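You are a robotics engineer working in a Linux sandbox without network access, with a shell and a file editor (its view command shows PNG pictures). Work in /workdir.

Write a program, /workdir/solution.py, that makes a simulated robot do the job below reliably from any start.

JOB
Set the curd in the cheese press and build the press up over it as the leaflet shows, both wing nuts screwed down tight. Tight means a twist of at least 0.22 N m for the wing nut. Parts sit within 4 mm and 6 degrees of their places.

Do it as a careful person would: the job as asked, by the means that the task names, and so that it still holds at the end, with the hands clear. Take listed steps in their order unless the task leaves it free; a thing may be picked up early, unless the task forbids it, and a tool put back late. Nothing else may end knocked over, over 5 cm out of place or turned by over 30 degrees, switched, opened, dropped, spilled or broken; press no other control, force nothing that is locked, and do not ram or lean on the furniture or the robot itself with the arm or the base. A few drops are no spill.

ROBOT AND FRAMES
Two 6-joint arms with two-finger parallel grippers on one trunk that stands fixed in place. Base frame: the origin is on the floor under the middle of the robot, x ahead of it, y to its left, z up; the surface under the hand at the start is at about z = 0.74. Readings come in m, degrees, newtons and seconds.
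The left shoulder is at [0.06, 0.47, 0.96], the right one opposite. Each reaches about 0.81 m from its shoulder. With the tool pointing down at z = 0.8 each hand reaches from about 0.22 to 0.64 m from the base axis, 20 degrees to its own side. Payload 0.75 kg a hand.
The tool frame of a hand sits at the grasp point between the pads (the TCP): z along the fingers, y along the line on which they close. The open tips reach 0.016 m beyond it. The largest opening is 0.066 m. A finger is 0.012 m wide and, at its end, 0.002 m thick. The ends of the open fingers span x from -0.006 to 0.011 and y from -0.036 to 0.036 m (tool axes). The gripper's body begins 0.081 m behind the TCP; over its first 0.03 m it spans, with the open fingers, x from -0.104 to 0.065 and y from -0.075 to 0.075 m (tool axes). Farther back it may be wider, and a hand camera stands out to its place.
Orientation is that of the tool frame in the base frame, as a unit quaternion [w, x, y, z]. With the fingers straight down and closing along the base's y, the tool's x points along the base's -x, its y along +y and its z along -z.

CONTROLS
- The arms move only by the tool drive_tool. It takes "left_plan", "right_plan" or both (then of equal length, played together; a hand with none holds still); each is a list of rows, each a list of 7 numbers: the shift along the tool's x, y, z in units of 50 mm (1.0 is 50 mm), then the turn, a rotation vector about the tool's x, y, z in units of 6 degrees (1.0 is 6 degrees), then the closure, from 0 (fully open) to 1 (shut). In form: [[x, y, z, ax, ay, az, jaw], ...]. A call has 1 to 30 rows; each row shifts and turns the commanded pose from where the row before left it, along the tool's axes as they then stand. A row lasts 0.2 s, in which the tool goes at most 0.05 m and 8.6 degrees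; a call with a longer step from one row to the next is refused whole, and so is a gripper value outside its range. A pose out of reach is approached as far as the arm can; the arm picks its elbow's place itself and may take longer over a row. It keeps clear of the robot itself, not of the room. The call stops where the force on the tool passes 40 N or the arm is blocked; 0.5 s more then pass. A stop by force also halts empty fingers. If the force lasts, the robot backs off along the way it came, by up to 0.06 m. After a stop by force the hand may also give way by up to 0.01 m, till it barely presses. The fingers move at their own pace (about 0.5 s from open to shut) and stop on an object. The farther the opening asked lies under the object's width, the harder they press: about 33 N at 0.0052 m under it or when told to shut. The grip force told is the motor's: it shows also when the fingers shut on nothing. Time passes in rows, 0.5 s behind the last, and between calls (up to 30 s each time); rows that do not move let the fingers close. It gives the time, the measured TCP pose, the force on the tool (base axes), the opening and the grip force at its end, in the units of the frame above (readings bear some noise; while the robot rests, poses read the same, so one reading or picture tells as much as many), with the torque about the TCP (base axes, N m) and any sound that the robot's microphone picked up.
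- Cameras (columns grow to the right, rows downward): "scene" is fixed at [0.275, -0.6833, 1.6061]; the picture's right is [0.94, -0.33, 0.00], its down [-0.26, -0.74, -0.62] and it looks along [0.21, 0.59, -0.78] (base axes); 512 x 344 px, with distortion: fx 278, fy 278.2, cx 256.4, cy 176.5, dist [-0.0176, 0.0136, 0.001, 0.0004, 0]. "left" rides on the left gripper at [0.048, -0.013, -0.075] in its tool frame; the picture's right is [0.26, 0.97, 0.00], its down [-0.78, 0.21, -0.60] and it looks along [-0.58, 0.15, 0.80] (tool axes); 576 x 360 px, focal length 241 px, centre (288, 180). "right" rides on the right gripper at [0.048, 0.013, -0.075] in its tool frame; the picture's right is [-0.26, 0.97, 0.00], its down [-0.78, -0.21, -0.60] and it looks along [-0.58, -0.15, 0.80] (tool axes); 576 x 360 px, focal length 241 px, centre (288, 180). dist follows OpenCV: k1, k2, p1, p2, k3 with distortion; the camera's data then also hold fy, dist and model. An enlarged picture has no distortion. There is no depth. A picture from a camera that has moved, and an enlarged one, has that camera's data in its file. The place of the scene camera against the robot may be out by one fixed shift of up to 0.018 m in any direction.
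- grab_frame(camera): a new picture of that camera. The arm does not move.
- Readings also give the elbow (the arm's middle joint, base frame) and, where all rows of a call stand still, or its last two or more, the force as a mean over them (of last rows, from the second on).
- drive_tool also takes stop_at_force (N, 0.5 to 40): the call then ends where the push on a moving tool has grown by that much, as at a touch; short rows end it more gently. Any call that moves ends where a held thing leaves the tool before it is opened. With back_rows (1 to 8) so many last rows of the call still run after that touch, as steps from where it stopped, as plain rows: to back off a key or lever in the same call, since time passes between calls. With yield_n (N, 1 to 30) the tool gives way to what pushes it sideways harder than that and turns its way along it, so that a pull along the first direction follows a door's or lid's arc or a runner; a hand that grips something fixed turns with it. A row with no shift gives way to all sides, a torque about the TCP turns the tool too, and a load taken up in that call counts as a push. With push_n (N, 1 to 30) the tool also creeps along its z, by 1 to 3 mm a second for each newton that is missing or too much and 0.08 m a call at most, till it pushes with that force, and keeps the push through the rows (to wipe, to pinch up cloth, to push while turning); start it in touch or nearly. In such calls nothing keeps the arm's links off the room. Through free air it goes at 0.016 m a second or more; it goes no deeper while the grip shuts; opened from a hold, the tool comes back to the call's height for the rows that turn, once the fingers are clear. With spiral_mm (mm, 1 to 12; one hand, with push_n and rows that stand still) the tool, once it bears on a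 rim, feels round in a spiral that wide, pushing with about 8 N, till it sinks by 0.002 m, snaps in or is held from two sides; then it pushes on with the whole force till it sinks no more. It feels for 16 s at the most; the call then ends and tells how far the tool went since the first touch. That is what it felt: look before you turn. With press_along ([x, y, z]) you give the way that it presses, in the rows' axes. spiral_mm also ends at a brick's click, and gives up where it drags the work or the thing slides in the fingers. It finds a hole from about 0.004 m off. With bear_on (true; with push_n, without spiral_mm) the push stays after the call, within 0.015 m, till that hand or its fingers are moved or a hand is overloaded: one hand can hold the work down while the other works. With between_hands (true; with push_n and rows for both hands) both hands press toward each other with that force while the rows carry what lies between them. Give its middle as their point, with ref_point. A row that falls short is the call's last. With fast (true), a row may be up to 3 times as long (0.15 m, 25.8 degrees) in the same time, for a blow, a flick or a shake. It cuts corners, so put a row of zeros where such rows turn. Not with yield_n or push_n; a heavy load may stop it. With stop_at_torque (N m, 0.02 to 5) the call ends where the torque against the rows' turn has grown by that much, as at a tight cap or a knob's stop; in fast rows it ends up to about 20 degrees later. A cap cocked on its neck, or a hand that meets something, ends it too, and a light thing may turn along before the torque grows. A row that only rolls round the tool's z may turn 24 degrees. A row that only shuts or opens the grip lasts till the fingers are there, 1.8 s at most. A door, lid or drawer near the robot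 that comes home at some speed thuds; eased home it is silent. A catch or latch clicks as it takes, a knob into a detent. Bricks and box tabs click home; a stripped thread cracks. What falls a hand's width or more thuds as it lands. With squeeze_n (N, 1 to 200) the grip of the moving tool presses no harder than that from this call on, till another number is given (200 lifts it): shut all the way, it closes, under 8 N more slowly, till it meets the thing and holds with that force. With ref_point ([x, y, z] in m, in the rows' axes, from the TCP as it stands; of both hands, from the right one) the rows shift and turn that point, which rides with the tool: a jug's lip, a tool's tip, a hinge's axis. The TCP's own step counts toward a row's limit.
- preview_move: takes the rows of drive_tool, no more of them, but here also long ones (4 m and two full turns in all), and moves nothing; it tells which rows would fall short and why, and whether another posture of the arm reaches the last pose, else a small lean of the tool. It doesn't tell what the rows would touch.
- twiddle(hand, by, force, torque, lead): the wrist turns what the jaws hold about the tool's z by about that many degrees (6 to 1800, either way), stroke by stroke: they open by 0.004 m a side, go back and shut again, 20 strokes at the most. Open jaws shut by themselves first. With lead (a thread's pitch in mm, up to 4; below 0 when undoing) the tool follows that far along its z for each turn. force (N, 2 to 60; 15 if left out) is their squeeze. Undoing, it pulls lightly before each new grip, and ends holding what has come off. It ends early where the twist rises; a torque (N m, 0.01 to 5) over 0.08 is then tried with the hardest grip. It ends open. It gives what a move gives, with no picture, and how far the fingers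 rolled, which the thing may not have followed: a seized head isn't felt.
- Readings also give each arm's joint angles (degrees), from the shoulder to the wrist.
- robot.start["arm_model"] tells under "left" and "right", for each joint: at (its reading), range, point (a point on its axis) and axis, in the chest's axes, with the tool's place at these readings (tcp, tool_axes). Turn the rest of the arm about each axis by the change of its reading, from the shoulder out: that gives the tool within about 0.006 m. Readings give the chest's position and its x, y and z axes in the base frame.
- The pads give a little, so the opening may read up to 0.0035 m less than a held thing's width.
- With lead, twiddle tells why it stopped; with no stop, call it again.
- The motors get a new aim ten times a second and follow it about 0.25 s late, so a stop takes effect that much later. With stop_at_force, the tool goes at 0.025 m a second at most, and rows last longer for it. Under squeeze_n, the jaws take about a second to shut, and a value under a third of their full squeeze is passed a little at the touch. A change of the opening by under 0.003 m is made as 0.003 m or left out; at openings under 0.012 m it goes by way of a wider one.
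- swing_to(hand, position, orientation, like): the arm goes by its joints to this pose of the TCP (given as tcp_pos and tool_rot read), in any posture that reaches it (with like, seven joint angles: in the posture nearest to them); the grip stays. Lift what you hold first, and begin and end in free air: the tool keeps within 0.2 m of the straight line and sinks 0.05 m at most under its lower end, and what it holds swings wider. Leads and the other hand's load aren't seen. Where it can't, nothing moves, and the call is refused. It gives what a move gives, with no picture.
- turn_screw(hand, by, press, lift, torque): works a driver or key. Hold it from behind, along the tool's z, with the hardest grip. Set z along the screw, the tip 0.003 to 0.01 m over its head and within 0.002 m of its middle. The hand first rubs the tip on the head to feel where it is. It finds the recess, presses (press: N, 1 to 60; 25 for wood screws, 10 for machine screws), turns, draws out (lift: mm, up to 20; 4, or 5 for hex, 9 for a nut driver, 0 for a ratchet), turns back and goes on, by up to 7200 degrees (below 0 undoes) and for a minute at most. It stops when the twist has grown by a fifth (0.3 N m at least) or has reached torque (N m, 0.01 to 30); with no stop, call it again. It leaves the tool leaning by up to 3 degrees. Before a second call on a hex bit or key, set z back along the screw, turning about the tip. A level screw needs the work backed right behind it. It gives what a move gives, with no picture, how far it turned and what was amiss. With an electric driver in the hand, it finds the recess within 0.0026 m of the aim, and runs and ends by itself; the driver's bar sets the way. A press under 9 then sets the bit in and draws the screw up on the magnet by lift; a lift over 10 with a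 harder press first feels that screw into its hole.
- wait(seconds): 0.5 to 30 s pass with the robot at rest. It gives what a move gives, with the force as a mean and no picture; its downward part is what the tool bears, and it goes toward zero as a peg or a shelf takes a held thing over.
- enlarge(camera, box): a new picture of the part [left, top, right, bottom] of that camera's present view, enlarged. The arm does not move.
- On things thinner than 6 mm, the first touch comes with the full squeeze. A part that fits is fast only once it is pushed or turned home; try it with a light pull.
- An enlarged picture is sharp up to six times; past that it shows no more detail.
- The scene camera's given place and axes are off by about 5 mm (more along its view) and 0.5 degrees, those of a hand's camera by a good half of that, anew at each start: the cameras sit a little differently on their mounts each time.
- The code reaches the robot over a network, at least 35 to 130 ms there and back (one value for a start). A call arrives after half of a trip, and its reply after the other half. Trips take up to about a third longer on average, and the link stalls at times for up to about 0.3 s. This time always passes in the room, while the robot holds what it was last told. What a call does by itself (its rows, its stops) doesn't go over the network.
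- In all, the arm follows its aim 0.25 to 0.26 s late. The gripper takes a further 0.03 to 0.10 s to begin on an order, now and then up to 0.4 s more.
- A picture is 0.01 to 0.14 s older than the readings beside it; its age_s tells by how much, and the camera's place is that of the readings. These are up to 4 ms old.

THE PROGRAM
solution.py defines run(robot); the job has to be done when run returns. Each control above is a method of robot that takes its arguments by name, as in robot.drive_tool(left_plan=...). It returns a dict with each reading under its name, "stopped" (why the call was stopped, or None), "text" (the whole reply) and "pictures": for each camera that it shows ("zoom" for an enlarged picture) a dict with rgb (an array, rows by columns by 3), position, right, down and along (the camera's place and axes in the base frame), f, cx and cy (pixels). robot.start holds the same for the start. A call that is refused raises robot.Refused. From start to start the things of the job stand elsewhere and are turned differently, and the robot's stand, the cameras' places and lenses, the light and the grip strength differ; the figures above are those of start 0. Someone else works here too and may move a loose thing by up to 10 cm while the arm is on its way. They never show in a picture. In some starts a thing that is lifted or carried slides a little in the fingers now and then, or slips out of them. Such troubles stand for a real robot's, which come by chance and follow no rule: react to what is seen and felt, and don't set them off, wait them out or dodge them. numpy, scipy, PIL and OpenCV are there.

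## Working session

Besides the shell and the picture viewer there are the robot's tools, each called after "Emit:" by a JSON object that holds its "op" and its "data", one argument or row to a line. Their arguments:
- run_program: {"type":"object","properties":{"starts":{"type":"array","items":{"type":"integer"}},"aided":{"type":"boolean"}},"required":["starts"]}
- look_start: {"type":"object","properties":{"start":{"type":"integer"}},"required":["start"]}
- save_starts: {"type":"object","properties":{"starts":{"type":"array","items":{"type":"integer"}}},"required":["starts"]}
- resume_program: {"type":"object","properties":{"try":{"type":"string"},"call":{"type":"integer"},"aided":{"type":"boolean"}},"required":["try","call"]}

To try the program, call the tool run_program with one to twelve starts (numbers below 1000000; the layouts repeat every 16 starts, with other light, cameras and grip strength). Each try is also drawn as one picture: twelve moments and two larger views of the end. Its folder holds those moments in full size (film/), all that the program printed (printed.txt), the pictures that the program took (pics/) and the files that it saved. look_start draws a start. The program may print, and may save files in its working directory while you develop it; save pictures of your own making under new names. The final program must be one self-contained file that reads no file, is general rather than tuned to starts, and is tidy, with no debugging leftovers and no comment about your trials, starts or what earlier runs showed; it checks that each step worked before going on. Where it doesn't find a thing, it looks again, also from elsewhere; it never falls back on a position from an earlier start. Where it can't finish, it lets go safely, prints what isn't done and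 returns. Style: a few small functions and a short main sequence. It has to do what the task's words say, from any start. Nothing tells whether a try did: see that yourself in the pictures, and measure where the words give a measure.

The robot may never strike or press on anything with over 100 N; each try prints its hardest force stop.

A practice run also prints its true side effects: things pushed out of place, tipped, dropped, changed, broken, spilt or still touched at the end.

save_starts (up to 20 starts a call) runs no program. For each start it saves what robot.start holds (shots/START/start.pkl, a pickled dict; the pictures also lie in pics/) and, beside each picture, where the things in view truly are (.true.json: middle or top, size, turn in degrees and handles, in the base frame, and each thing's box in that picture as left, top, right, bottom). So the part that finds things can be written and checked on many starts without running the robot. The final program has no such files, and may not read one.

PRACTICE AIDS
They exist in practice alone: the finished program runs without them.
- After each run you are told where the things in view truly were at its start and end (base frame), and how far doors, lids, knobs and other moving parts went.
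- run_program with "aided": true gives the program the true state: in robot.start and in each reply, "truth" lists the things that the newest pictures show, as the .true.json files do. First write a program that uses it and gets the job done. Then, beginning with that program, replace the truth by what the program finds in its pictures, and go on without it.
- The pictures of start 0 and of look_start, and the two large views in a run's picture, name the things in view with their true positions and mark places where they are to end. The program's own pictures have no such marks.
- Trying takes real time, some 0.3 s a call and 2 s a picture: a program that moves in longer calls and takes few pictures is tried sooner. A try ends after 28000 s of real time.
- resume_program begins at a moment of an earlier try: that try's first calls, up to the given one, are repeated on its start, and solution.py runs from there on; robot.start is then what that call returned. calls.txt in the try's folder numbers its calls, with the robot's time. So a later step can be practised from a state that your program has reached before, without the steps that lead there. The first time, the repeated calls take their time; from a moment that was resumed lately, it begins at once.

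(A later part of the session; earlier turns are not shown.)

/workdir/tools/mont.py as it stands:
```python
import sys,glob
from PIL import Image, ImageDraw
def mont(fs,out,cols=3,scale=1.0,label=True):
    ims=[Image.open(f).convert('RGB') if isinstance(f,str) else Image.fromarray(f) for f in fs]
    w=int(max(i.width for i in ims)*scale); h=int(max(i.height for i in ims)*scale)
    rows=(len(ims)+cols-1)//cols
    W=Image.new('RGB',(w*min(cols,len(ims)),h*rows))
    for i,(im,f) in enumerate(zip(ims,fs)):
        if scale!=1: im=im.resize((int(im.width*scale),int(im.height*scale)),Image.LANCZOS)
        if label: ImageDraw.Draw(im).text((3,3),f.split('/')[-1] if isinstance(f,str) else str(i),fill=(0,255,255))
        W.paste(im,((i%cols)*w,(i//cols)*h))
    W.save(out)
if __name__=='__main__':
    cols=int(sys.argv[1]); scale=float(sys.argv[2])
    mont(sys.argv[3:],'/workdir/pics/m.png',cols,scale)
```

View /workdir/pics/m.png

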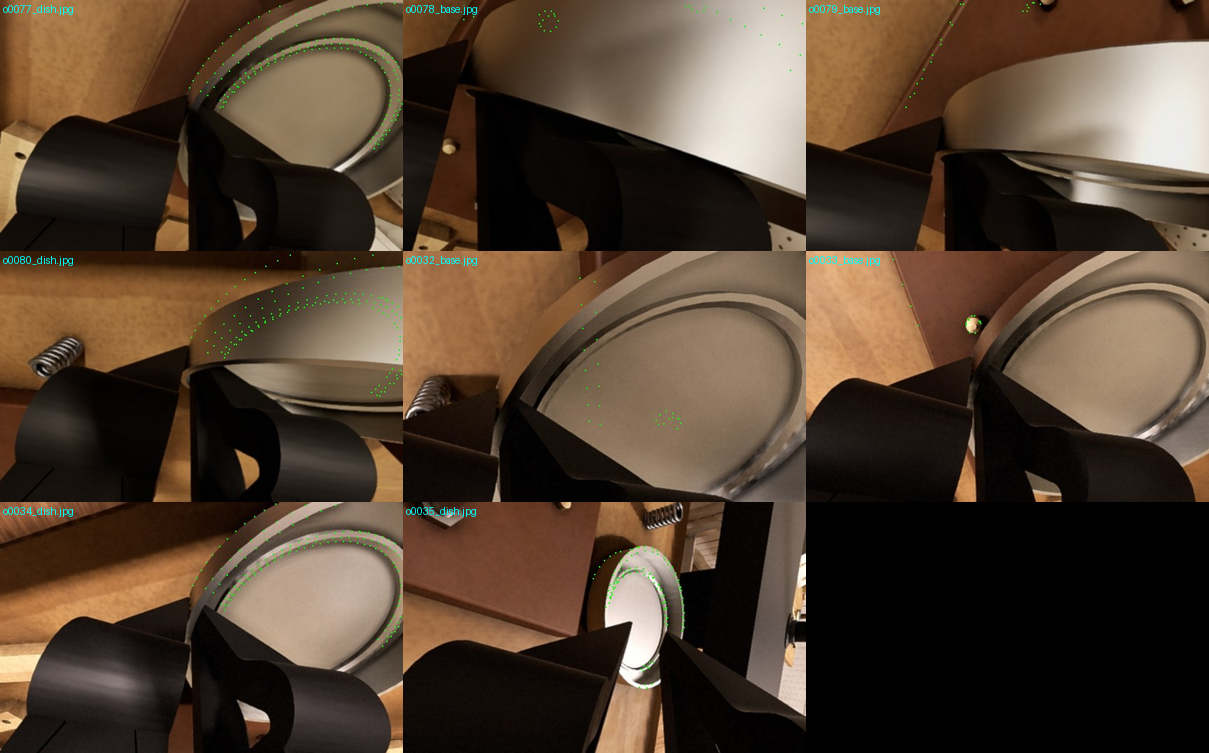

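```bash
cd /workdir; show(){ awk -v a=$2 -v b=$3 '{c=$0; if (match(c,/call [0-9]+/)) {n=substr(c,RSTART+5,RLENGTH-5)+0; f=(n>=a && n<=b)}} f' runs/031_start$1/log.txt | grep -v '^  o[0-9]* \(bar\|spring\|washer\|nut\) match' | sed 's/  */ /g' | cut -c1-130; }; echo 3 bar; show 3 609 777; echo 14 spring; show 14 600 767; echo 14 washer; show 14 942 1196
```

```text
3 bar
PLAN bar [ 281. -269. 1.] tilt 1 yaw 94 right lean 30 [ 8. 0. 17.] final call 609
 o192 base match 0.41 step [-0.98 -1.97 -0.37 -0. -0. 0.01] call 629
 mouth [-0.98 -1.97 -0.37] q [ 49. 48. 39. 19. 72. 140.]
 sink 230.1 [ 0.01 0.25 0.8 -0.18 -0.28] F [5.4 6.5 2.3] m 0.61 o194 call 638
 sink 222.4 [-0.68 0.32 -0.01 0.09 0.09] F [-11. -13.2 -3.7] m 0.62 o195 call 640
 sink 220.9 [-0.03 0.37 0.02 -0.11 0.21] F [3.5 2.6 5.6] m 0.57 o196 call 642
 sink 221.4 [ 0.14 0.55 0.1 -0.18 -0.11] F [10. 11. 2.4] m 0.61 o197 call 645
 sink 218.4 [ 0.01 0.33 -0.71 0.08 0.1 ] F [0.9 0.8 4.3] m 0.54 o198 call 647
 sink 212.4 [ 0.1 0.42 -0.65 0.33 0.02] F [11.7 12.3 1.5] m 0.55 o199 call 649
 sink 206.8 [ 0.51 0.34 -0.58 0.3 -0.22] F [10.5 12.3 2. ] m 0.61 o200 call 651
 sink 207.4 [ 0.65 -0.09 -2.17 0.4 -0.28] F [7.8 8.7 4.5] m 0.59 o201 call 653
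 sink 207.8 [ 0.25 0.18 -1.34 0.22 -0.03] F [9.5 9.2 3.3] m 0.61 o202 call 656
 sink 207.2 [ 0.54 0.06 -1.79 0.44 -0.28] F [8.1 8.8 3.7] m 0.59 o203 call 658
 sink 206.9 [ 0.38 0.34 -0.74 0.36 -0.06] F [8.2 9.1 2.2] m 0.61 o204 call 661
 sink 206.5 [ 0.35 0.4 -1.54 0.53 -0.03] F [5.5 4.5 4. ] m 0.59 o205 call 663
 sink 208.0 [-0.23 0.79 0.29 0.15 0.44] F [8.5 5.6 3. ] m 0.60 o206 call 666
 sink 207.5 [-0.3 0.7 0.35 0.06 0.45] F [8. 4.6 3.4] m 0.60 o207 call 668
 sink 211.3 [ 0.12 0.91 0.62 -0.01 0.05] F [7.7 4.6 3.4] m 0.59 o208 call 671
 sink 213.4 [-1.28 0.72 -0.22 0.14 -0.23] F [7.5 6.8 1.7] m 0.60 o209 call 674
 sink 215.5 [-0.32 1.06 0.26 -0.13 0.1 ] F [5. 2.5 1.2] m 0.58 o210 call 677
 sink 216.0 [-0.26 0.85 0.2 0.04 -0.09] F [9.3 8.9 0. ] m 0.60 o211 call 680
 sink 213.8 [ 0.17 0.74 0.65 -0.15 -0.03] F [9.5 9. 0.5] m 0.59 o212 call 682
 sink 213.2 [-0.05 0.97 0.76 -0.1 -0.15] F [ 0.9 -0.3 1.7] m 0.61 o213 call 684
 sink 218.3 [-0.06 1.15 0.15 -0.05 0.26] F [-0.1 -2.2 5.5] m 0.60 o214 call 687
 sink 218.2 [ 0.48 0.74 0.12 0.05 -0.13] F [9.4 9.9 1. ] m 0.61 o215 call 690
 sink 214.3 [-0.05 0.24 0.24 0.15 -0.41] F [10.6 10.8 -0.2] m 0.60 o216 call 692
 sink 214.5 [ 0.21 0.62 0.52 0. -0.51] F [7.7 8. 0.9] m 0.60 o217 call 694
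 sink 218.1 [-0.44 0.58 0.41 0.59 0.4 ] F [6. 7.7 2.9] m 0.60 o218 call 697
 sink 217.5 [-0.92 -0.08 0.18 0.13 0.21] F [9.6 9.5 1. ] m 0.59 o219 call 700
 sink 215.6 [-0.36 -0.09 0.15 0.07 -0.11] F [8.5 8. 1. ] m 0.60 o220 call 702
 sink 216.6 [-0.06 1.11 0.5 0.4 0.42] F [-1.8 -4.5 2.8] m 0.60 o221 call 705
 sink 213.8 [0.38 0.74 0.24 0.11 0.11] F [8.9 5.8 3.2] m 0.58 o222 call 707
 sink 213.9 [0.36 0.84 0.25 0.18 0.2 ] F [-2.1 -3.2 2.6] m 0.59 o223 call 709
 sink 216.9 [-0.38 0.83 0.43 -0.05 -0.88] F [8.4 6.9 2.2] m 0.61 o224 call 712
 sink 220.9 [-0.09 0.03 0.46 -0.15 0.3 ] F [3.6 2.5 2.8] m 0.62 o225 call 715
 sink 223.1 [-0.09 0.81 0.22 0.07 -0.34] F [6.9 7.7 2.2] m 0.62 o226 call 718
 sink 228.6 [-0.16 0.7 0.48 0.06 0.42] F [4.2 5.1 0.9] m 0.59 o227 call 721
 sink 226.2 [-0.35 -0.91 0.21 0.27 -0.62] F [11.2 12.3 0.9] m 0.62 o228 call 724
 sink 226.4 [-0.39 -0.02 0.51 0.11 -0.25] F [7.7 8.7 0.6] m 0.59 o229 call 726
 sink 232.7 [-0.04 0.26 0.62 -0.03 -0.08] F [4.2 4.6 0.5] m 0.60 o230 call 729
 sink 234.4 [ 1.64 0.17 1.32 -0.13 -1.5 ] F [7.6 7.5 3.5] m 0.60 o231 call 736
 sink 232.5 [-0.3 0.73 -0.33 -0.22 0.37] F [0.3 1.5 5. ] m 0.57 o232 call 740
 sink 233.9 [ 1.56 0.18 0.22 -0.31 0.18] F [0.9 0.9 1.5] m 0.57 o233 call 743
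 sink 232.7 [ 0.19 0.71 0.34 -0.3 0.03] F [0.8 1.8 3. ] m 0.59 o234 call 746
 sink 234.2 [ 1.22 0.92 0.29 -0.55 -0.19] F [-1.7 -1.3 2.1] m 0.59 o235 call 749
 sink 229.8 [-0.45 -1.24 -0.71 -0.26 0.32] F [-3.8 -3.2 -0.2] m 0.55 o236 call 753
 sink 225.4 [ 0.09 -1.31 -0.07 -0.09 0.1 ] F [10.9 11.9 0.2] m 0.59 o237 call 755
 sink 220.4 [-0.95 -1.23 0.03 0.14 0.05] F [12.2 12.8 0.8] m 0.57 o238 call 757
 sink 221.9 [ 0.12 -0.13 0.72 -0.14 0.15] F [3.3 3.4 2.6] m 0.56 o239 call 759
 sink 222.6 [-0.29 -1.26 0.58 -0.14 -0.71] F [11.3 13.2 0.3] m 0.59 o240 call 762
 sink 216.4 [-0.66 -1.29 0.2 0.01 -0.63] F [-6.2 -6.1 -0.7] m 0.58 o241 call 764
 sink 214.9 [-0.14 -0.65 0.31 -0.41 -0.66] F [5.1 5.3 2.4] m 0.57 o242 call 766
 sink 217.2 [-0.32 0.62 0.18 0.18 0.52] F [1.1 2.2 3.5] m 0.56 o243 call 769
 sink 218.5 [-0.15 0.1 0.47 0.1 -0.53] F [9.3 9.9 0.9] m 0.58 o244 call 772
 sink 218.4 [ 0.2 0.12 0.54 -0.1 -0.31] F [2.2 4.4 0.1] m 0.58 o245 call 774
 sink 221.7 [-0.15 0.39 0.7 -0.23 -0.3 ] F [4.5 5.1 1. ] m 0.60 o246 call 777
TROUBLE the bar did not go in call 777 in ['run', 'persist', 'fit_part', 'seat']
14 spring
PLAN spring [258. -14. -1.] tilt 1 yaw 0 left lean 10 [ 2. 0. 38.] final call 600
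 o153 base match 0.49 step [-1.32 1.43 0.26 -0. -0. -0. ] call 615
 mouth [-1.33 1.43 0.26] q [-43. 45. 35. 1. 92. -5.]
 sink 229.8 [-0.28 -0.85 -0.62 -0.53 -0.31] F [ 11.5 -11.1 4.4] m 0.63 o155 call 620
 sink 229.4 [-0.15 -0.52 -0.63 -0.52 -0.18] F [-9.8 8.1 1. ] m 0.65 o156 call 622
 sink 229.5 [-0.35 1.06 -0.29 -0.14 0.32] F [ 6. -5.9 11.9] m 0.65 o157 call 625
 sink 229.7 [ 0.25 0.63 -1.15 -1.02 0.42] F [ 6.3 -5.2 12.6] m 0.62 o158 call 627
 sink 229.5 [ 0.64 1.46 -0.36 -0.19 0.15] F [ 6.1 -4.9 8.7] m 0.62 o159 call 630
 sink 229.5 [ 0.74 1.31 -0.75 -0.29 0.14] F [-7.5 7.6 2.3] m 0.60 o160 call 632
 sink 228.6 [ 0.93 0.55 0.17 -0.52 -0.2 ] F [ 6.8 -7.2 11.4] m 0.62 o161 call 635
 sink 229.0 [ 1.64 0.03 -1.17 -1.74 -0.05] F [ 6.2 -6.1 12.9] m 0.60 o162 call 637
 sink 229.0 [-0.93 -0.22 0.28 0.77 -0.19] F [ 7.2 -6.5 11.2] m 0.63 o163 call 640
 sink 229.5 [ 0.05 -1.02 -1.76 -2.09 -0.2 ] F [10.6 -9.9 6.8] m 0.60 o164 call 642
 sink 228.1 [-0.17 -0.79 0.49 -0.45 -0.07] F [ 7.2 -7.7 11.4] m 0.61 o165 call 645
 sink 228.5 [ 0.08 -0.72 -0.14 -1. 0.25] F [ 11.3 -11. 6.3] m 0.62 o166 call 647
 sink 228.3 [ 1.29 1.67 -0.17 -0.3 0.3 ] F [ 7.7 -6. 10.8] m 0.62 o167 call 650
 sink 228.3 [ 1.47 1.53 -0.73 -0.77 0.13] F [ 6.6 -5.8 12.6] m 0.62 o168 call 652
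 sink 228.2 [ 0.15 1.66 -0.47 -0.34 0.17] F [ 2.7 -3.3 7.2] m 0.62 o169 call 655
 sink 228.3 [ 0.78 1.19 -0.55 -0.67 0.03] F [-0.1 1. 6.2] m 0.63 o170 call 657
 sink 228.5 [-1.16 -0.94 -0.36 -0.06 0.64] F [ 7.8 -6.5 10.9] m 0.62 o171 call 660
 sink 228.5 [-0.8 -1.12 -0.61 -0.76 0.64] F [ 6.4 -5.3 13. ] m 0.60 o172 call 662
 sink 228.2 [-1.56 -1.25 -0.32 -0.24 -0.83] F [ 4.3 -4.1 9.1] m 0.60 o173 call 665
 sink 228.2 [-1.06 -1.6 -0.53 -0.57 -0.82] F [ 4. -4.8 11.9] m 0.61 o174 call 667
 sink 228.3 [ 1.08 -0.01 -0.39 -0.55 -0.92] F [ 7.2 -6.2 12.2] m 0.60 o175 call 670
 sink 228.4 [ 1.06 -0. -0.67 -0.66 -1.19] F [ 5.9 -5.5 12.8] m 0.61 o176 call 672
 sink 228.2 [-1.09 0.85 -0.3 -0.32 -0.57] F [-3.8 2.6 4.8] m 0.64 o177 call 675
 sink 228.2 [ 1.29 -1.41 -0.89 -0.77 -0.61] F [-1. 2.3 4.7] m 0.62 o178 call 677
 sink 228.2 [-1.48 0.74 -0.3 -0.32 -0.7 ] F [-3.2 3.4 4.1] m 0.63 o179 call 680
 sink 228.3 [-0.56 -0.34 -0.81 -0.82 -0.69] F [ 3.8 -0.9 8. ] m 0.63 o180 call 682
 sink 228.5 [-1.09 -0.71 -0.35 -0.22 -0.54] F [ 7.4 -5.7 10.1] m 0.63 o181 call 685
 sink 228.5 [-0.69 -0.98 -0.6 -0.61 -0.54] F [ 6. -4.7 14.1] m 0.63 o182 call 687
 sink 228.4 [-2.67 1.06 -0.27 -0.33 -0.54] F [ 7. -6.7 11.7] m 0.63 o183 call 690
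 sink 228.4 [-2.27 0.91 -0.49 -0.65 -0.54] F [ 5.9 -4.7 13.4] m 0.62 o184 call 692
 sink 228.2 [-1.82 0.31 -0.23 -0.15 0.08] F [ 7.1 -6.1 12.3] m 0.60 o185 call 695
 sink 228.3 [-1.53 -0.05 -0.75 -0.58 0.07] F [ 5.1 -3.7 13.2] m 0.61 o186 call 697
 sink 228.3 [-1.55 0.08 -0.22 -0.37 -0.54] F [ 8. -6.3 12. ] m 0.60 o187 call 700
 sink 228.3 [-1.34 -0.35 -0.7 -0.7 -0.55] F [ 5.8 -4.9 13.8] m 0.61 o188 call 702
 sink 228.4 [-1.56 -0.48 -0.3 -0.26 -0.29] F [ 3.7 -2.8 9.8] m 0.59 o189 call 705
 sink 228.5 [-1.31 -0.74 -0.67 -0.62 -0.34] F [ 7.9 -6. 13.3] m 0.60 o190 call 707
 sink 228.2 [-2.65 -0.03 -0.35 -0.15 -0.46] F [ 7.9 -6. 9.4] m 0.60 o191 call 710
 sink 228.2 [-2.22 -0.15 -0.67 -0.77 -0.34] F [ 7.2 -4.9 12.6] m 0.60 o192 call 712
 sink 228.1 [-0.16 0.85 -0.55 -0.62 -0.08] F [ 9.2 -6.9 11. ] m 0.61 o193 call 715
 sink 228.2 [ 0.08 0.73 -0.78 -0.7 -0.07] F [ 8.8 -6.8 11.2] m 0.60 o194 call 717
 sink 228.3 [-0.95 0.84 -0.22 -0.18 -1.26] F [ 7.9 -5.7 12.1] m 0.62 o195 call 720
 sink 228.4 [-0.66 0.59 -0.44 -0.47 -1.26] F [ 7.2 -6. 13.5] m 0.61 o196 call 722
 sink 228.3 [-0.29 -0.75 -0.19 -0.33 -0.78] F [ 7.5 -6.6 10. ] m 0.63 o197 call 725
 sink 228.3 [ 0. -1. -0.75 -0.78 -0.9 ] F [ 5.6 -5.3 12.5] m 0.63 o198 call 727
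 sink 228.1 [-0.7 -0.46 -0.31 -0.33 -0.38] F [ 6.8 -5.3 11.1] m 0.63 o199 call 730
 sink 228.2 [-0.46 -0.81 -0.73 -0.68 -0.52] F [ 6.5 -6. 12.1] m 0.63 o200 call 732
 sink 228.2 [-3.4 1.16 -0.16 -0.22 -0.42] F [ 8.8 -7.5 10.4] m 0.62 o201 call 735
 sink 228.3 [-3.07 0.91 -0.51 -0.7 -0.53] F [ 6.6 -5.6 14.2] m 0.62 o202 call 737
 sink 228.4 [-3.56 0.21 -0.31 -0.33 -0.44] F [ 7. -6.7 11.5] m 0.61 o203 call 740
 sink 228.4 [-3.12 -0.13 -0.65 -0.69 -0.55] F [ 5.8 -5.7 12. ] m 0.61 o204 call 742
 sink 228.1 [-1.14 -0.6 -0.2 -0.39 -0.16] F [ 7.3 -6.6 10.1] m 0.62 o205 call 745
 sink 228.2 [-0.82 -0.77 -0.61 -0.86 -0.06] F [ 6.8 -5.4 13.6] m 0.62 o206 call 747
 sink 228.1 [-2.32 -0.03 -0.32 -0.52 -0.52] F [-4.9 4.5 2.2] m 0.60 o207 call 750
 sink 228.1 [-1.92 -0.66 -0.82 -0.84 -0.53] F [ 2.6 -1.2 9.4] m 0.61 o208 call 752
 sink 228.1 [-1.48 -0.21 -0.19 -0.33 0.11] F [ 5.3 -4.6 10.1] m 0.62 o209 call 755
 sink 228.2 [-1.45 -0.55 -0.71 -0.67 -0.05] F [-7.6 7. 1.5] m 0.62 o210 call 757
 sink 228.3 [-3.57 0.15 -0.3 -0.38 0.47] F [ 4.7 -3.6 7. ] m 0.62 o211 call 760
 sink 228.3 [-3.37 -0.1 -0.82 -0.82 0.46] F [ 3.4 -2.8 11.2] m 0.62 o212 call 762
 sink 228.3 [-2.04 -1.07 -0.26 -0.42 0.38] F [ 8.4 -6.6 10.1] m 0.59 o213 call 765
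 sink 228.4 [-1.8 -1.28 -1.01 -0.83 0.43] F [ 6.4 -5.8 12.4] m 0.59 o214 call 767
TROUBLE the spring did not go in call 767 in ['run', 'persist', 'fit_part', 'seat']
14 washer
PLAN washer [ 484. -257. 14.] tilt 2 yaw -0 right lean 50 [12. 0. 6.] final call 942
 o281 base match 0.44 step [ 1.87 -0.32 0.47 0. 0. -0. ] call 961
 mouth [ 1.88 -0.32 0.48] q [ 67. 67. 12. 13. 53. 162.]
 sink 241.5 [ 1.95 3.22 1.27 -0.73 -0.04] F [ -5.4 -10.8 -0.4] m 0.62 o283 call 971
 sink 245.7 [ 0.5 1.95 1.92 -1.04 0.25] F [ 6.8 17.9 1.7] m 0.65 o284 call 979
 sink 243.0 [ 1.38 2.2 2.31 -1.07 -0.25] F [ 5.9 14.8 0.1] m 0.66 o285 call 987
 sink 241.4 [ 0.99 3.42 2.12 -1.18 0.22] F [11.2 22.1 0.8] m 0.64 o286 call 995
 sink 244.2 [ 0.46 2.57 2.43 -1.06 0.07] F [ 9.4 21.3 2.1] m 0.65 o287 call 1003
 sink 240.2 [-0.2 2.14 1.68 -0.9 0.04] F [10.8 22.7 1.7] m 0.65 o288 call 1011
 sink 242.4 [-0.28 2.05 2.15 -0.74 -0.18] F [10.4 22.6 2.5] m 0.64 o289 call 1019
 sink 243.8 [ 0.78 3.49 2.04 -1.18 0.1 ] F [11.4 22.5 1.4] m 0.67 o290 call 1027
 sink 243.1 [-0.67 1.76 2.23 -1.02 -0.13] F [ 1.8 4.6 -3. ] m 0.67 o291 call 1035
 sink 244.5 [ 0.83 0.8 1.96 -0.93 0.4 ] F [ 7.8 16. 0.8] m 0.68 o292 call 1043
 sink 241.6 [-0.35 1.11 2.19 -1.02 0.02] F [10.4 22.9 1.7] m 0.69 o293 call 1051
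 sink 245.2 [ 1.38 3.45 1.84 -0.96 -0.06] F [ 5.1 12.1 -0.3] m 0.67 o294 call 1059
 sink 244.9 [-0.18 5.3 2.39 -1.07 0.66] F [ 9.5 20.5 1.9] m 0.65 o295 call 1067
 sink 240.2 [-0.02 2.2 2.01 -1.11 0.41] F [ 2.4 5.7 -2.7] m 0.68 o296 call 1075
 sink 244.9 [ 0.73 2.52 2.03 -1.14 0.13] F [-1.8 -3.5 -3.5] m 0.67 o297 call 1083
 sink 241.5 [ 0.65 -0.02 1.66 -0.92 -0.76] F [ 0.3 2. -3.8] m 0.73 o298 call 1091
 sink 242.5 [ 2.23 4.96 2.32 -1.05 -0.28] F [ 9.4 20.6 0.9] m 0.64 o299 call 1099
 sink 242.5 [ 1.14 4.95 2.2 -0.76 -0.34] F [10.9 23.1 1.5] m 0.64 o300 call 1107
 sink 243.3 [-0.03 1.73 2.16 -1.08 0.53] F [10.3 21.1 1.2] m 0.70 o301 call 1115
 sink 244.0 [-1.51 2. 2.14 -0.97 -0.91] F [ 2.1 5.2 -1.9] m 0.73 o302 call 1123
 sink 240.5 [-0.44 2.16 1.74 -0.73 0.23] F [10.3 23.7 1.8] m 0.66 o303 call 1131
 sink 241.1 [ 1.27 0.08 1.42 -0.76 -0.59] F [ 9.5 21.8 1.5] m 0.72 o304 call 1139
 sink 242.7 [ 1.62 3.54 2.52 -1.22 0.59] F [10.5 22.6 2.3] m 0.65 o305 call 1147
 sink 241.7 [-0.04 -0.25 2.05 -0.67 -0.19] F [10.3 22.2 1.4] m 0.74 o306 call 1155
 sink 241.9 [ 0.9 -0.2 1.46 -1.01 -0.07] F [ 6.9 14.6 0.9] m 0.75 o307 call 1163
 sink 239.4 [-3.58 -0.2 1.45 -0.81 0.31] F [ 3.9 7.2 -1.3] m 0.65 o308 call 1171
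 sink 235.0 [ 2.15 0.37 0.79 -0.5 -0.34] F [10.1 21.7 2.7] m 0.69 o309 call 1177
 sink 235.0 [-1.35 0.66 1.46 -0.3 -0.19] F [ 7.1 15.4 7.7] m 0.70 o310 call 1185
 sink 238.6 [-1.03 -0.02 1.18 -0.64 -0.07] F [ 2. 2.3 -2.7] m 0.70 o311 call 1192
 sink 234.8 [-2.78 -0.61 0.96 -0.47 0.48] F [ 9.3 22.4 2. ] m 0.68 o312 call 1196
TROUBLE the washer did not go in call 1196 in ['run', 'persist', 'fit_part', 'seat']
```

```bash
cd /workdir; show(){ awk -v a=$2 -v b=$3 '{c=$0; if (match(c,/call [0-9]+/)) {n=substr(c,RSTART+5,RLENGTH-5)+0; f=(n>=a && n<=b)}} f' runs/031_start$1/log.txt | grep -v '^  o[0-9]* \(bar\|spring\|washer\|nut\) match' | sed 's/  */ /g' | cut -c1-130; }; echo 4a; show 4 463 610 | awk 'NR<12 || NR%5==0 || /TROUBLE/'; echo 4b;  show 4 723 894 | awk 'NR<12 || NR%5==0|| /TROUBLE/'; echo 15; show 15 835 1030 | awk 'NR<12 || NR%4==0|| /TROUBLE/';  python3 tools/mont.py 3 0.72 runs/031_start14/o015[2-5]* runs/031_start14/o016[25]* runs/031_start14/o0183* runs/031_start14/o0203* runs/031_start14/o0214*
```

```text
4a
PLAN spring [627. 25. -1.] tilt 2 yaw -0 left lean 40 [-3. 0. 37.] final call 463
 o129 base match 0.61 step [-0.41 0.12 -0.24 0. -0. 0. ] call 481
 mouth [-0.41 0.12 -0.24] q [-46. 2. 111. -3. 14. 2.]
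 sink 232.3 [-1.66 -4.52 -0.77 -0.31 -0.74] F [-0.4 0.9 7.1] m 0.34 o131 call 491
 sink 232.5 [-0.1 -2.16 -0.63 -0.46 -0.46] F [1.3 0.2 6.2] m 0.39 o132 call 499
 sink 233.4 [ 0.17 -4.03 -1.17 -0.76 -0.57] F [0.1 2.3 7. ] m 0.43 o133 call 507
 sink 232.8 [ 0.42 -2.6 -0.98 -0.62 0.04] F [0.1 1.3 6. ] m 0.44 o134 call 515
 sink 232.9 [-0.1 -3.12 -2.3 -1.47 -0.49] F [0.2 2.5 7.7] m 0.46 o135 call 521
 sink 232.4 [-0.43 -2.48 -1.33 -0.85 0.16] F [-1.9 0.4 6.6] m 0.43 o136 call 527
 sink 231.9 [-0.79 0.12 0.51 0.57 0.26] F [0.1 0.1 5.5] m 0.46 o137 call 530
 sink 232.3 [ 0.15 -0.8 -1.59 -1.28 -0.04] F [0.2 1.1 6.2] m 0.45 o138 call 537
 sink 232.4 [-1.17 -3.41 -0.66 -0.45 -0.94] F [-0.5 1.6 6.3] m 0.40 o142 call 553
 sink 233.0 [-0.77 0.3 2.54 2.58 -0.3 ] F [0.8 1. 7.1] m 0.43 o147 call 578
TROUBLE the left arm cannot go straight there call 610 in ['fit_part', 'seat', 'settle', 'glide']
4b
PLAN spring [ 448. -342. -5.] tilt 3 yaw -0 right lean 10 [ 2. 0. 38.] final call 723
 o198 base match 0.43 step [ 0.58 -2.04 -2.53 0. -0. -0. ] call 740
 mouth [ 0.58 -2.04 -2.53] q [52. 34. 53. 2. 80. -6.]
 sink 229.2 [ 0.87 1.12 0.63 -0.17 -0.09] F [7.2 9.2 3.3] m 0.52 o200 call 746
 sink 229.2 [ 0.82 0.95 0.12 -0.37 0.04] F [ 0.5 -2.3 7.4] m 0.53 o201 call 749
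 sink 228.3 [ 1.59 0.92 0.25 -0.56 0.08] F [5.4 5.3 5.9] m 0.50 o202 call 752
 sink 228.3 [ 1.89 1.19 0.5 -0.85 0.12] F [4.8 7. 8.2] m 0.50 o203 call 754
 sink 228.2 [ 0.48 0.51 -0.05 -0.35 0.17] F [0.9 0. 6.9] m 0.53 o204 call 757
 sink 228.4 [ 1.47 1.2 0.66 -0.91 0.15] F [6.1 8.9 5.3] m 0.54 o205 call 759
 sink 228.4 [ 0.61 1.41 0.13 0.05 -0.14] F [ 4. 4.3 11.5] m 0.54 o206 call 762
 sink 228.6 [ 0.82 0.97 0.64 -0.6 -0.17] F [7. 9.1 5.1] m 0.55 o207 call 764
 sink 228.5 [ 0.38 0.9 0.43 -0.59 -0.02] F [2.6 2.5 9.2] m 0.50 o211 call 774
 sink 227.4 [ 1.36 0.28 0.12 0.07 -0.51] F [3.1 2.1 6.3] m 0.56 o216 call 787
 sink 227.2 [-1.44 -0.43 0.49 -0.66 -0.82] F [ 2.8 3.4 11.4] m 0.54 o221 call 800
 sink 227.1 [-0.63 0.25 0.23 -0.18 -0.09] F [1.4 2.3 7. ] m 0.54 o226 call 814
 sink 227.4 [-2.55 2.02 0.99 -0.51 -0.18] F [4.9 6.7 9.3] m 0.55 o231 call 826
 sink 227.1 [-1.09 1.06 0.12 -0.49 1.17] F [3.7 5.2 9. ] m 0.57 o236 call 840
 sink 227.3 [-0.61 0.67 0.5 -0.24 -0.22] F [3.8 6. 7.7] m 0.56 o241 call 852
 sink 227.3 [-1.13 -0.71 0.17 -0.19 -0. ] F [ 0. -1.5 6.5] m 0.57 o246 call 865
 sink 227.6 [ 0.3 -1.38 0.37 -0.49 -0.42] F [3.8 4.6 0.1] m 0.58 o251 call 877
 sink 227.5 [ 2.44 -2.14 0.01 -0.23 -0.56] F [7.1 9.1 3.9] m 0.58 o256 call 892
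TROUBLE the spring did not go in call 894 in ['run', 'persist', 'fit_part', 'seat']
15
PLAN spring [274. -96. -1.] tilt 1 yaw 0 right lean 10 [ 2. 0. 38.] final call 835
 o221 base match 0.48 step [-0.27 0.37 0.92 -0. 0. -0. ] call 852
 mouth [-0.27 0.37 0.92] q [43. 46. 33. -0. 91. 2.]
 sink 229.6 [ 0.8 0.56 -0.18 0.02 -0.04] F [11.8 12.6 5.4] m 0.61 o223 call 858
 sink 229.5 [ 1.69 0.73 0.34 -0.63 -0.08] F [11.8 11.1 5.9] m 0.62 o224 call 860
 sink 229.4 [ 0.23 0.23 0.08 -0.04 0.14] F [10.2 9.8 8.7] m 0.60 o225 call 863
 sink 229.5 [ 0.12 0.28 0.39 -0.29 0.17] F [11.9 10.9 6.2] m 0.62 o226 call 865
 sink 229.1 [ 0.04 -0.61 0.07 -0.22 -0.21] F [10.8 9.4 7.6] m 0.61 o227 call 868
 sink 229.2 [ 1.03 0.23 0.38 -0.63 -0.15] F [ 7.4 7.4 10.7] m 0.64 o228 call 870
 sink 229.4 [-0.22 0.27 0.13 -0.12 -0.05] F [12.4 11. 4.8] m 0.62 o229 call 873
 sink 229.5 [-0.08 0.29 0.41 -0.61 -0.14] F [12.2 11.6 6.1] m 0.64 o230 call 875
 sink 229.0 [ 0.38 -0.52 0.1 -0.31 -0.19] F [ 5.6 5.9 10.5] m 0.62 o231 call 878
 sink 229.3 [ 0.6 -0.06 0.12 -0.13 -0.54] F [5.3 5. 3.4] m 0.61 o235 call 888
 sink 229.0 [-1.65 -0.09 0.08 -0.16 -0.27] F [9.6 9.5 7.9] m 0.62 o239 call 898
 sink 229.2 [-1.2 -0.97 -0.06 -0.12 -0.08] F [5.4 5.1 3.5] m 0.60 o243 call 908
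 sink 228.7 [ 0.87 -1.8 -0.07 -0.12 -0.28] F [9.2 8.7 7.6] m 0.62 o247 call 918
 sink 228.5 [-0.45 -2.1 -0.09 -0.31 -0.32] F [11. 9.1 7.9] m 0.64 o251 call 928
 sink 228.9 [-2.62 -1.38 0.31 -0.32 0.38] F [12.1 12.3 4.6] m 0.64 o255 call 938
 sink 228.8 [-0.7 -1.2 0.02 -0.22 -0.43] F [11.3 10.4 4.5] m 0.63 o259 call 948
 sink 228.7 [-5.82 -0.11 -0.1 -0.38 -0.04] F [2.3 2.7 6.8] m 0.62 o263 call 958
 sink 229.0 [-5.89 0.45 0.03 -0.32 0.15] F [9. 9.5 8.3] m 0.60 o267 call 968
 sink 228.8 [-4.73 -0.39 0.04 -0.24 0.16] F [ 5.3 7.7 10. ] m 0.61 o271 call 978
 sink 228.7 [-7.05 -3.47 -0.02 -0.24 0.54] F [-0.1 -0.6 6.3] m 0.61 o275 call 988
 sink 228.8 [-4.91 -4.07 0.15 -0.1 0.3 ] F [ 8.3 5.2 11.1] m 0.62 o279 call 998
 sink 209.4 [-9.19 -2.51 0.16 0.06 0.31] F [12.2 11.8 2.5] m 0.61 o283 call 1007
 sink 174.2 [-7.91 -3.19 -0.03 -0.61 0.45] F [ 1.1 -0.2 3.9] m 0.60 o287 call 1015
TROUBLE the spring is not to be seen on the press call 1025 in ['fit_part', 'check_seat', 'sight_on_press', 'lost']
 TRUTH [0.473, -0.001] -94.0 bar[-1, 0, 137]/0 spring[100, -12, 155]/0 spring[-95, -1, 155]/0 t 4628
```

View /workdir/pics/m.png

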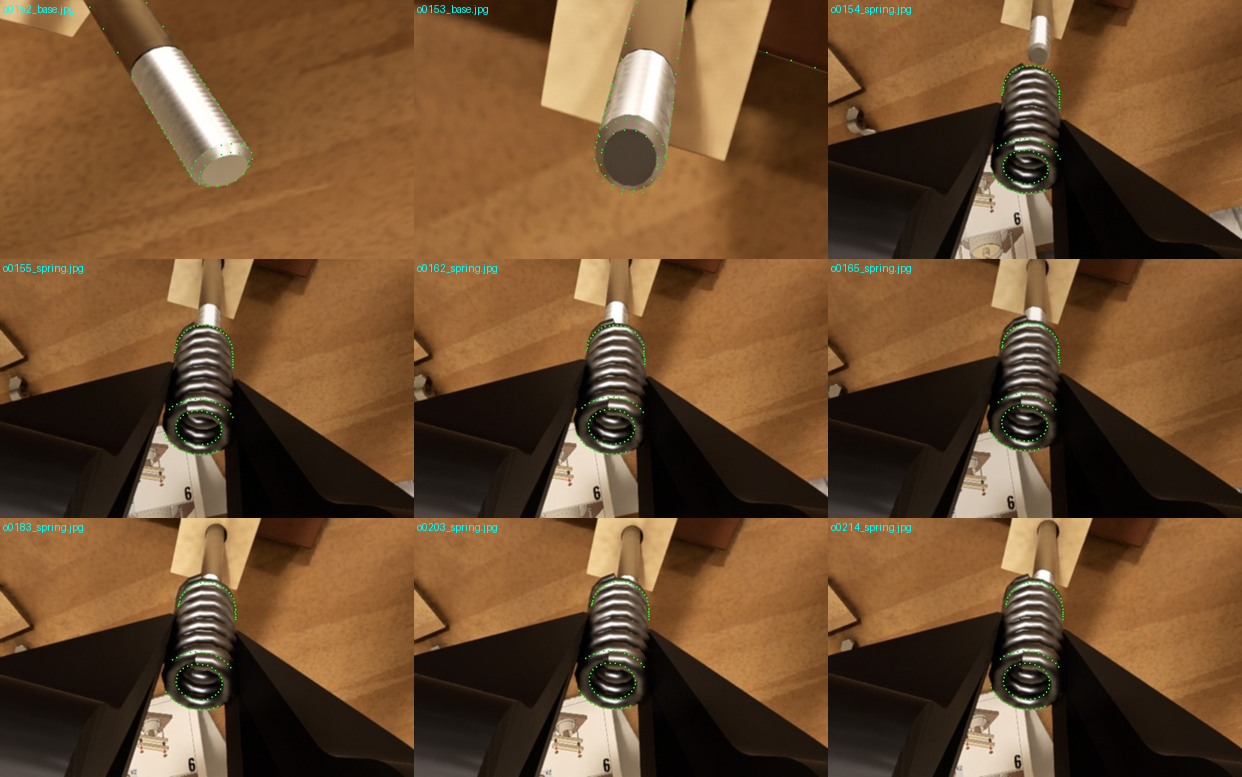

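```bash
cd /workdir; wc -l src/*.py; ls tools runs | head -100
```

```text
  178 src/a_geom.py
  165 src/b_view.py
  119 src/c_parts.py
   79 src/c_scan.py
   38 src/d_kin.py
  127 src/e_arm.py
   50 src/f_cal.py
  183 src/g_plan.py
  181 src/h_move.py
  161 src/h_survey.py
  168 src/i_fit.py
  101 src/j_nuts.py
   82 src/k_pull.py
   83 src/z_main.py
 1715 total
runs:
002_start0
003_start11
004_start11
005_start0
006_start0
007_start10
007_start5
007_start9
008_start3
009_start12
009_start2
009_start23
009_start5
010_start0
010_start5
011_start5
012_start15
012_start6
013_start10
013_start3
014_start10
014_start13
014_start3
015_start3
015_start6
016_start3
016_start6
017_start3
017_start6
018_start3
019_start13
019_start3
019_start5
020_start13
020_start3
020_start5
020_start6
021_start3
022_start3
023_start3
024_start13
024_start3
024_start5
024_start6
025_start3
026_start1
026_start3
026_start5
026_start6
027_start16
027_start18
027_start20
027_start23
027_start24
027_start28
027_start30
027_start31
028_start1
028_start3
028_start5
028_start6
029_start3
030_start1
031_start0
031_start10
031_start12
031_start13
031_start14
031_start15
031_start2
031_start3
031_start4
031_start7
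031_start8
031_start9

tools:
aid.py
build.py
dbg.py
dev.py
e1.py
e2.py
e3.py
e4.py
e5.py
ed.py
fake.py
g1.py
g10.py
g11.py
g12.py
g2.py
g3.py
g4.py
g5.py
g6.py
g7.py
g8.py
```

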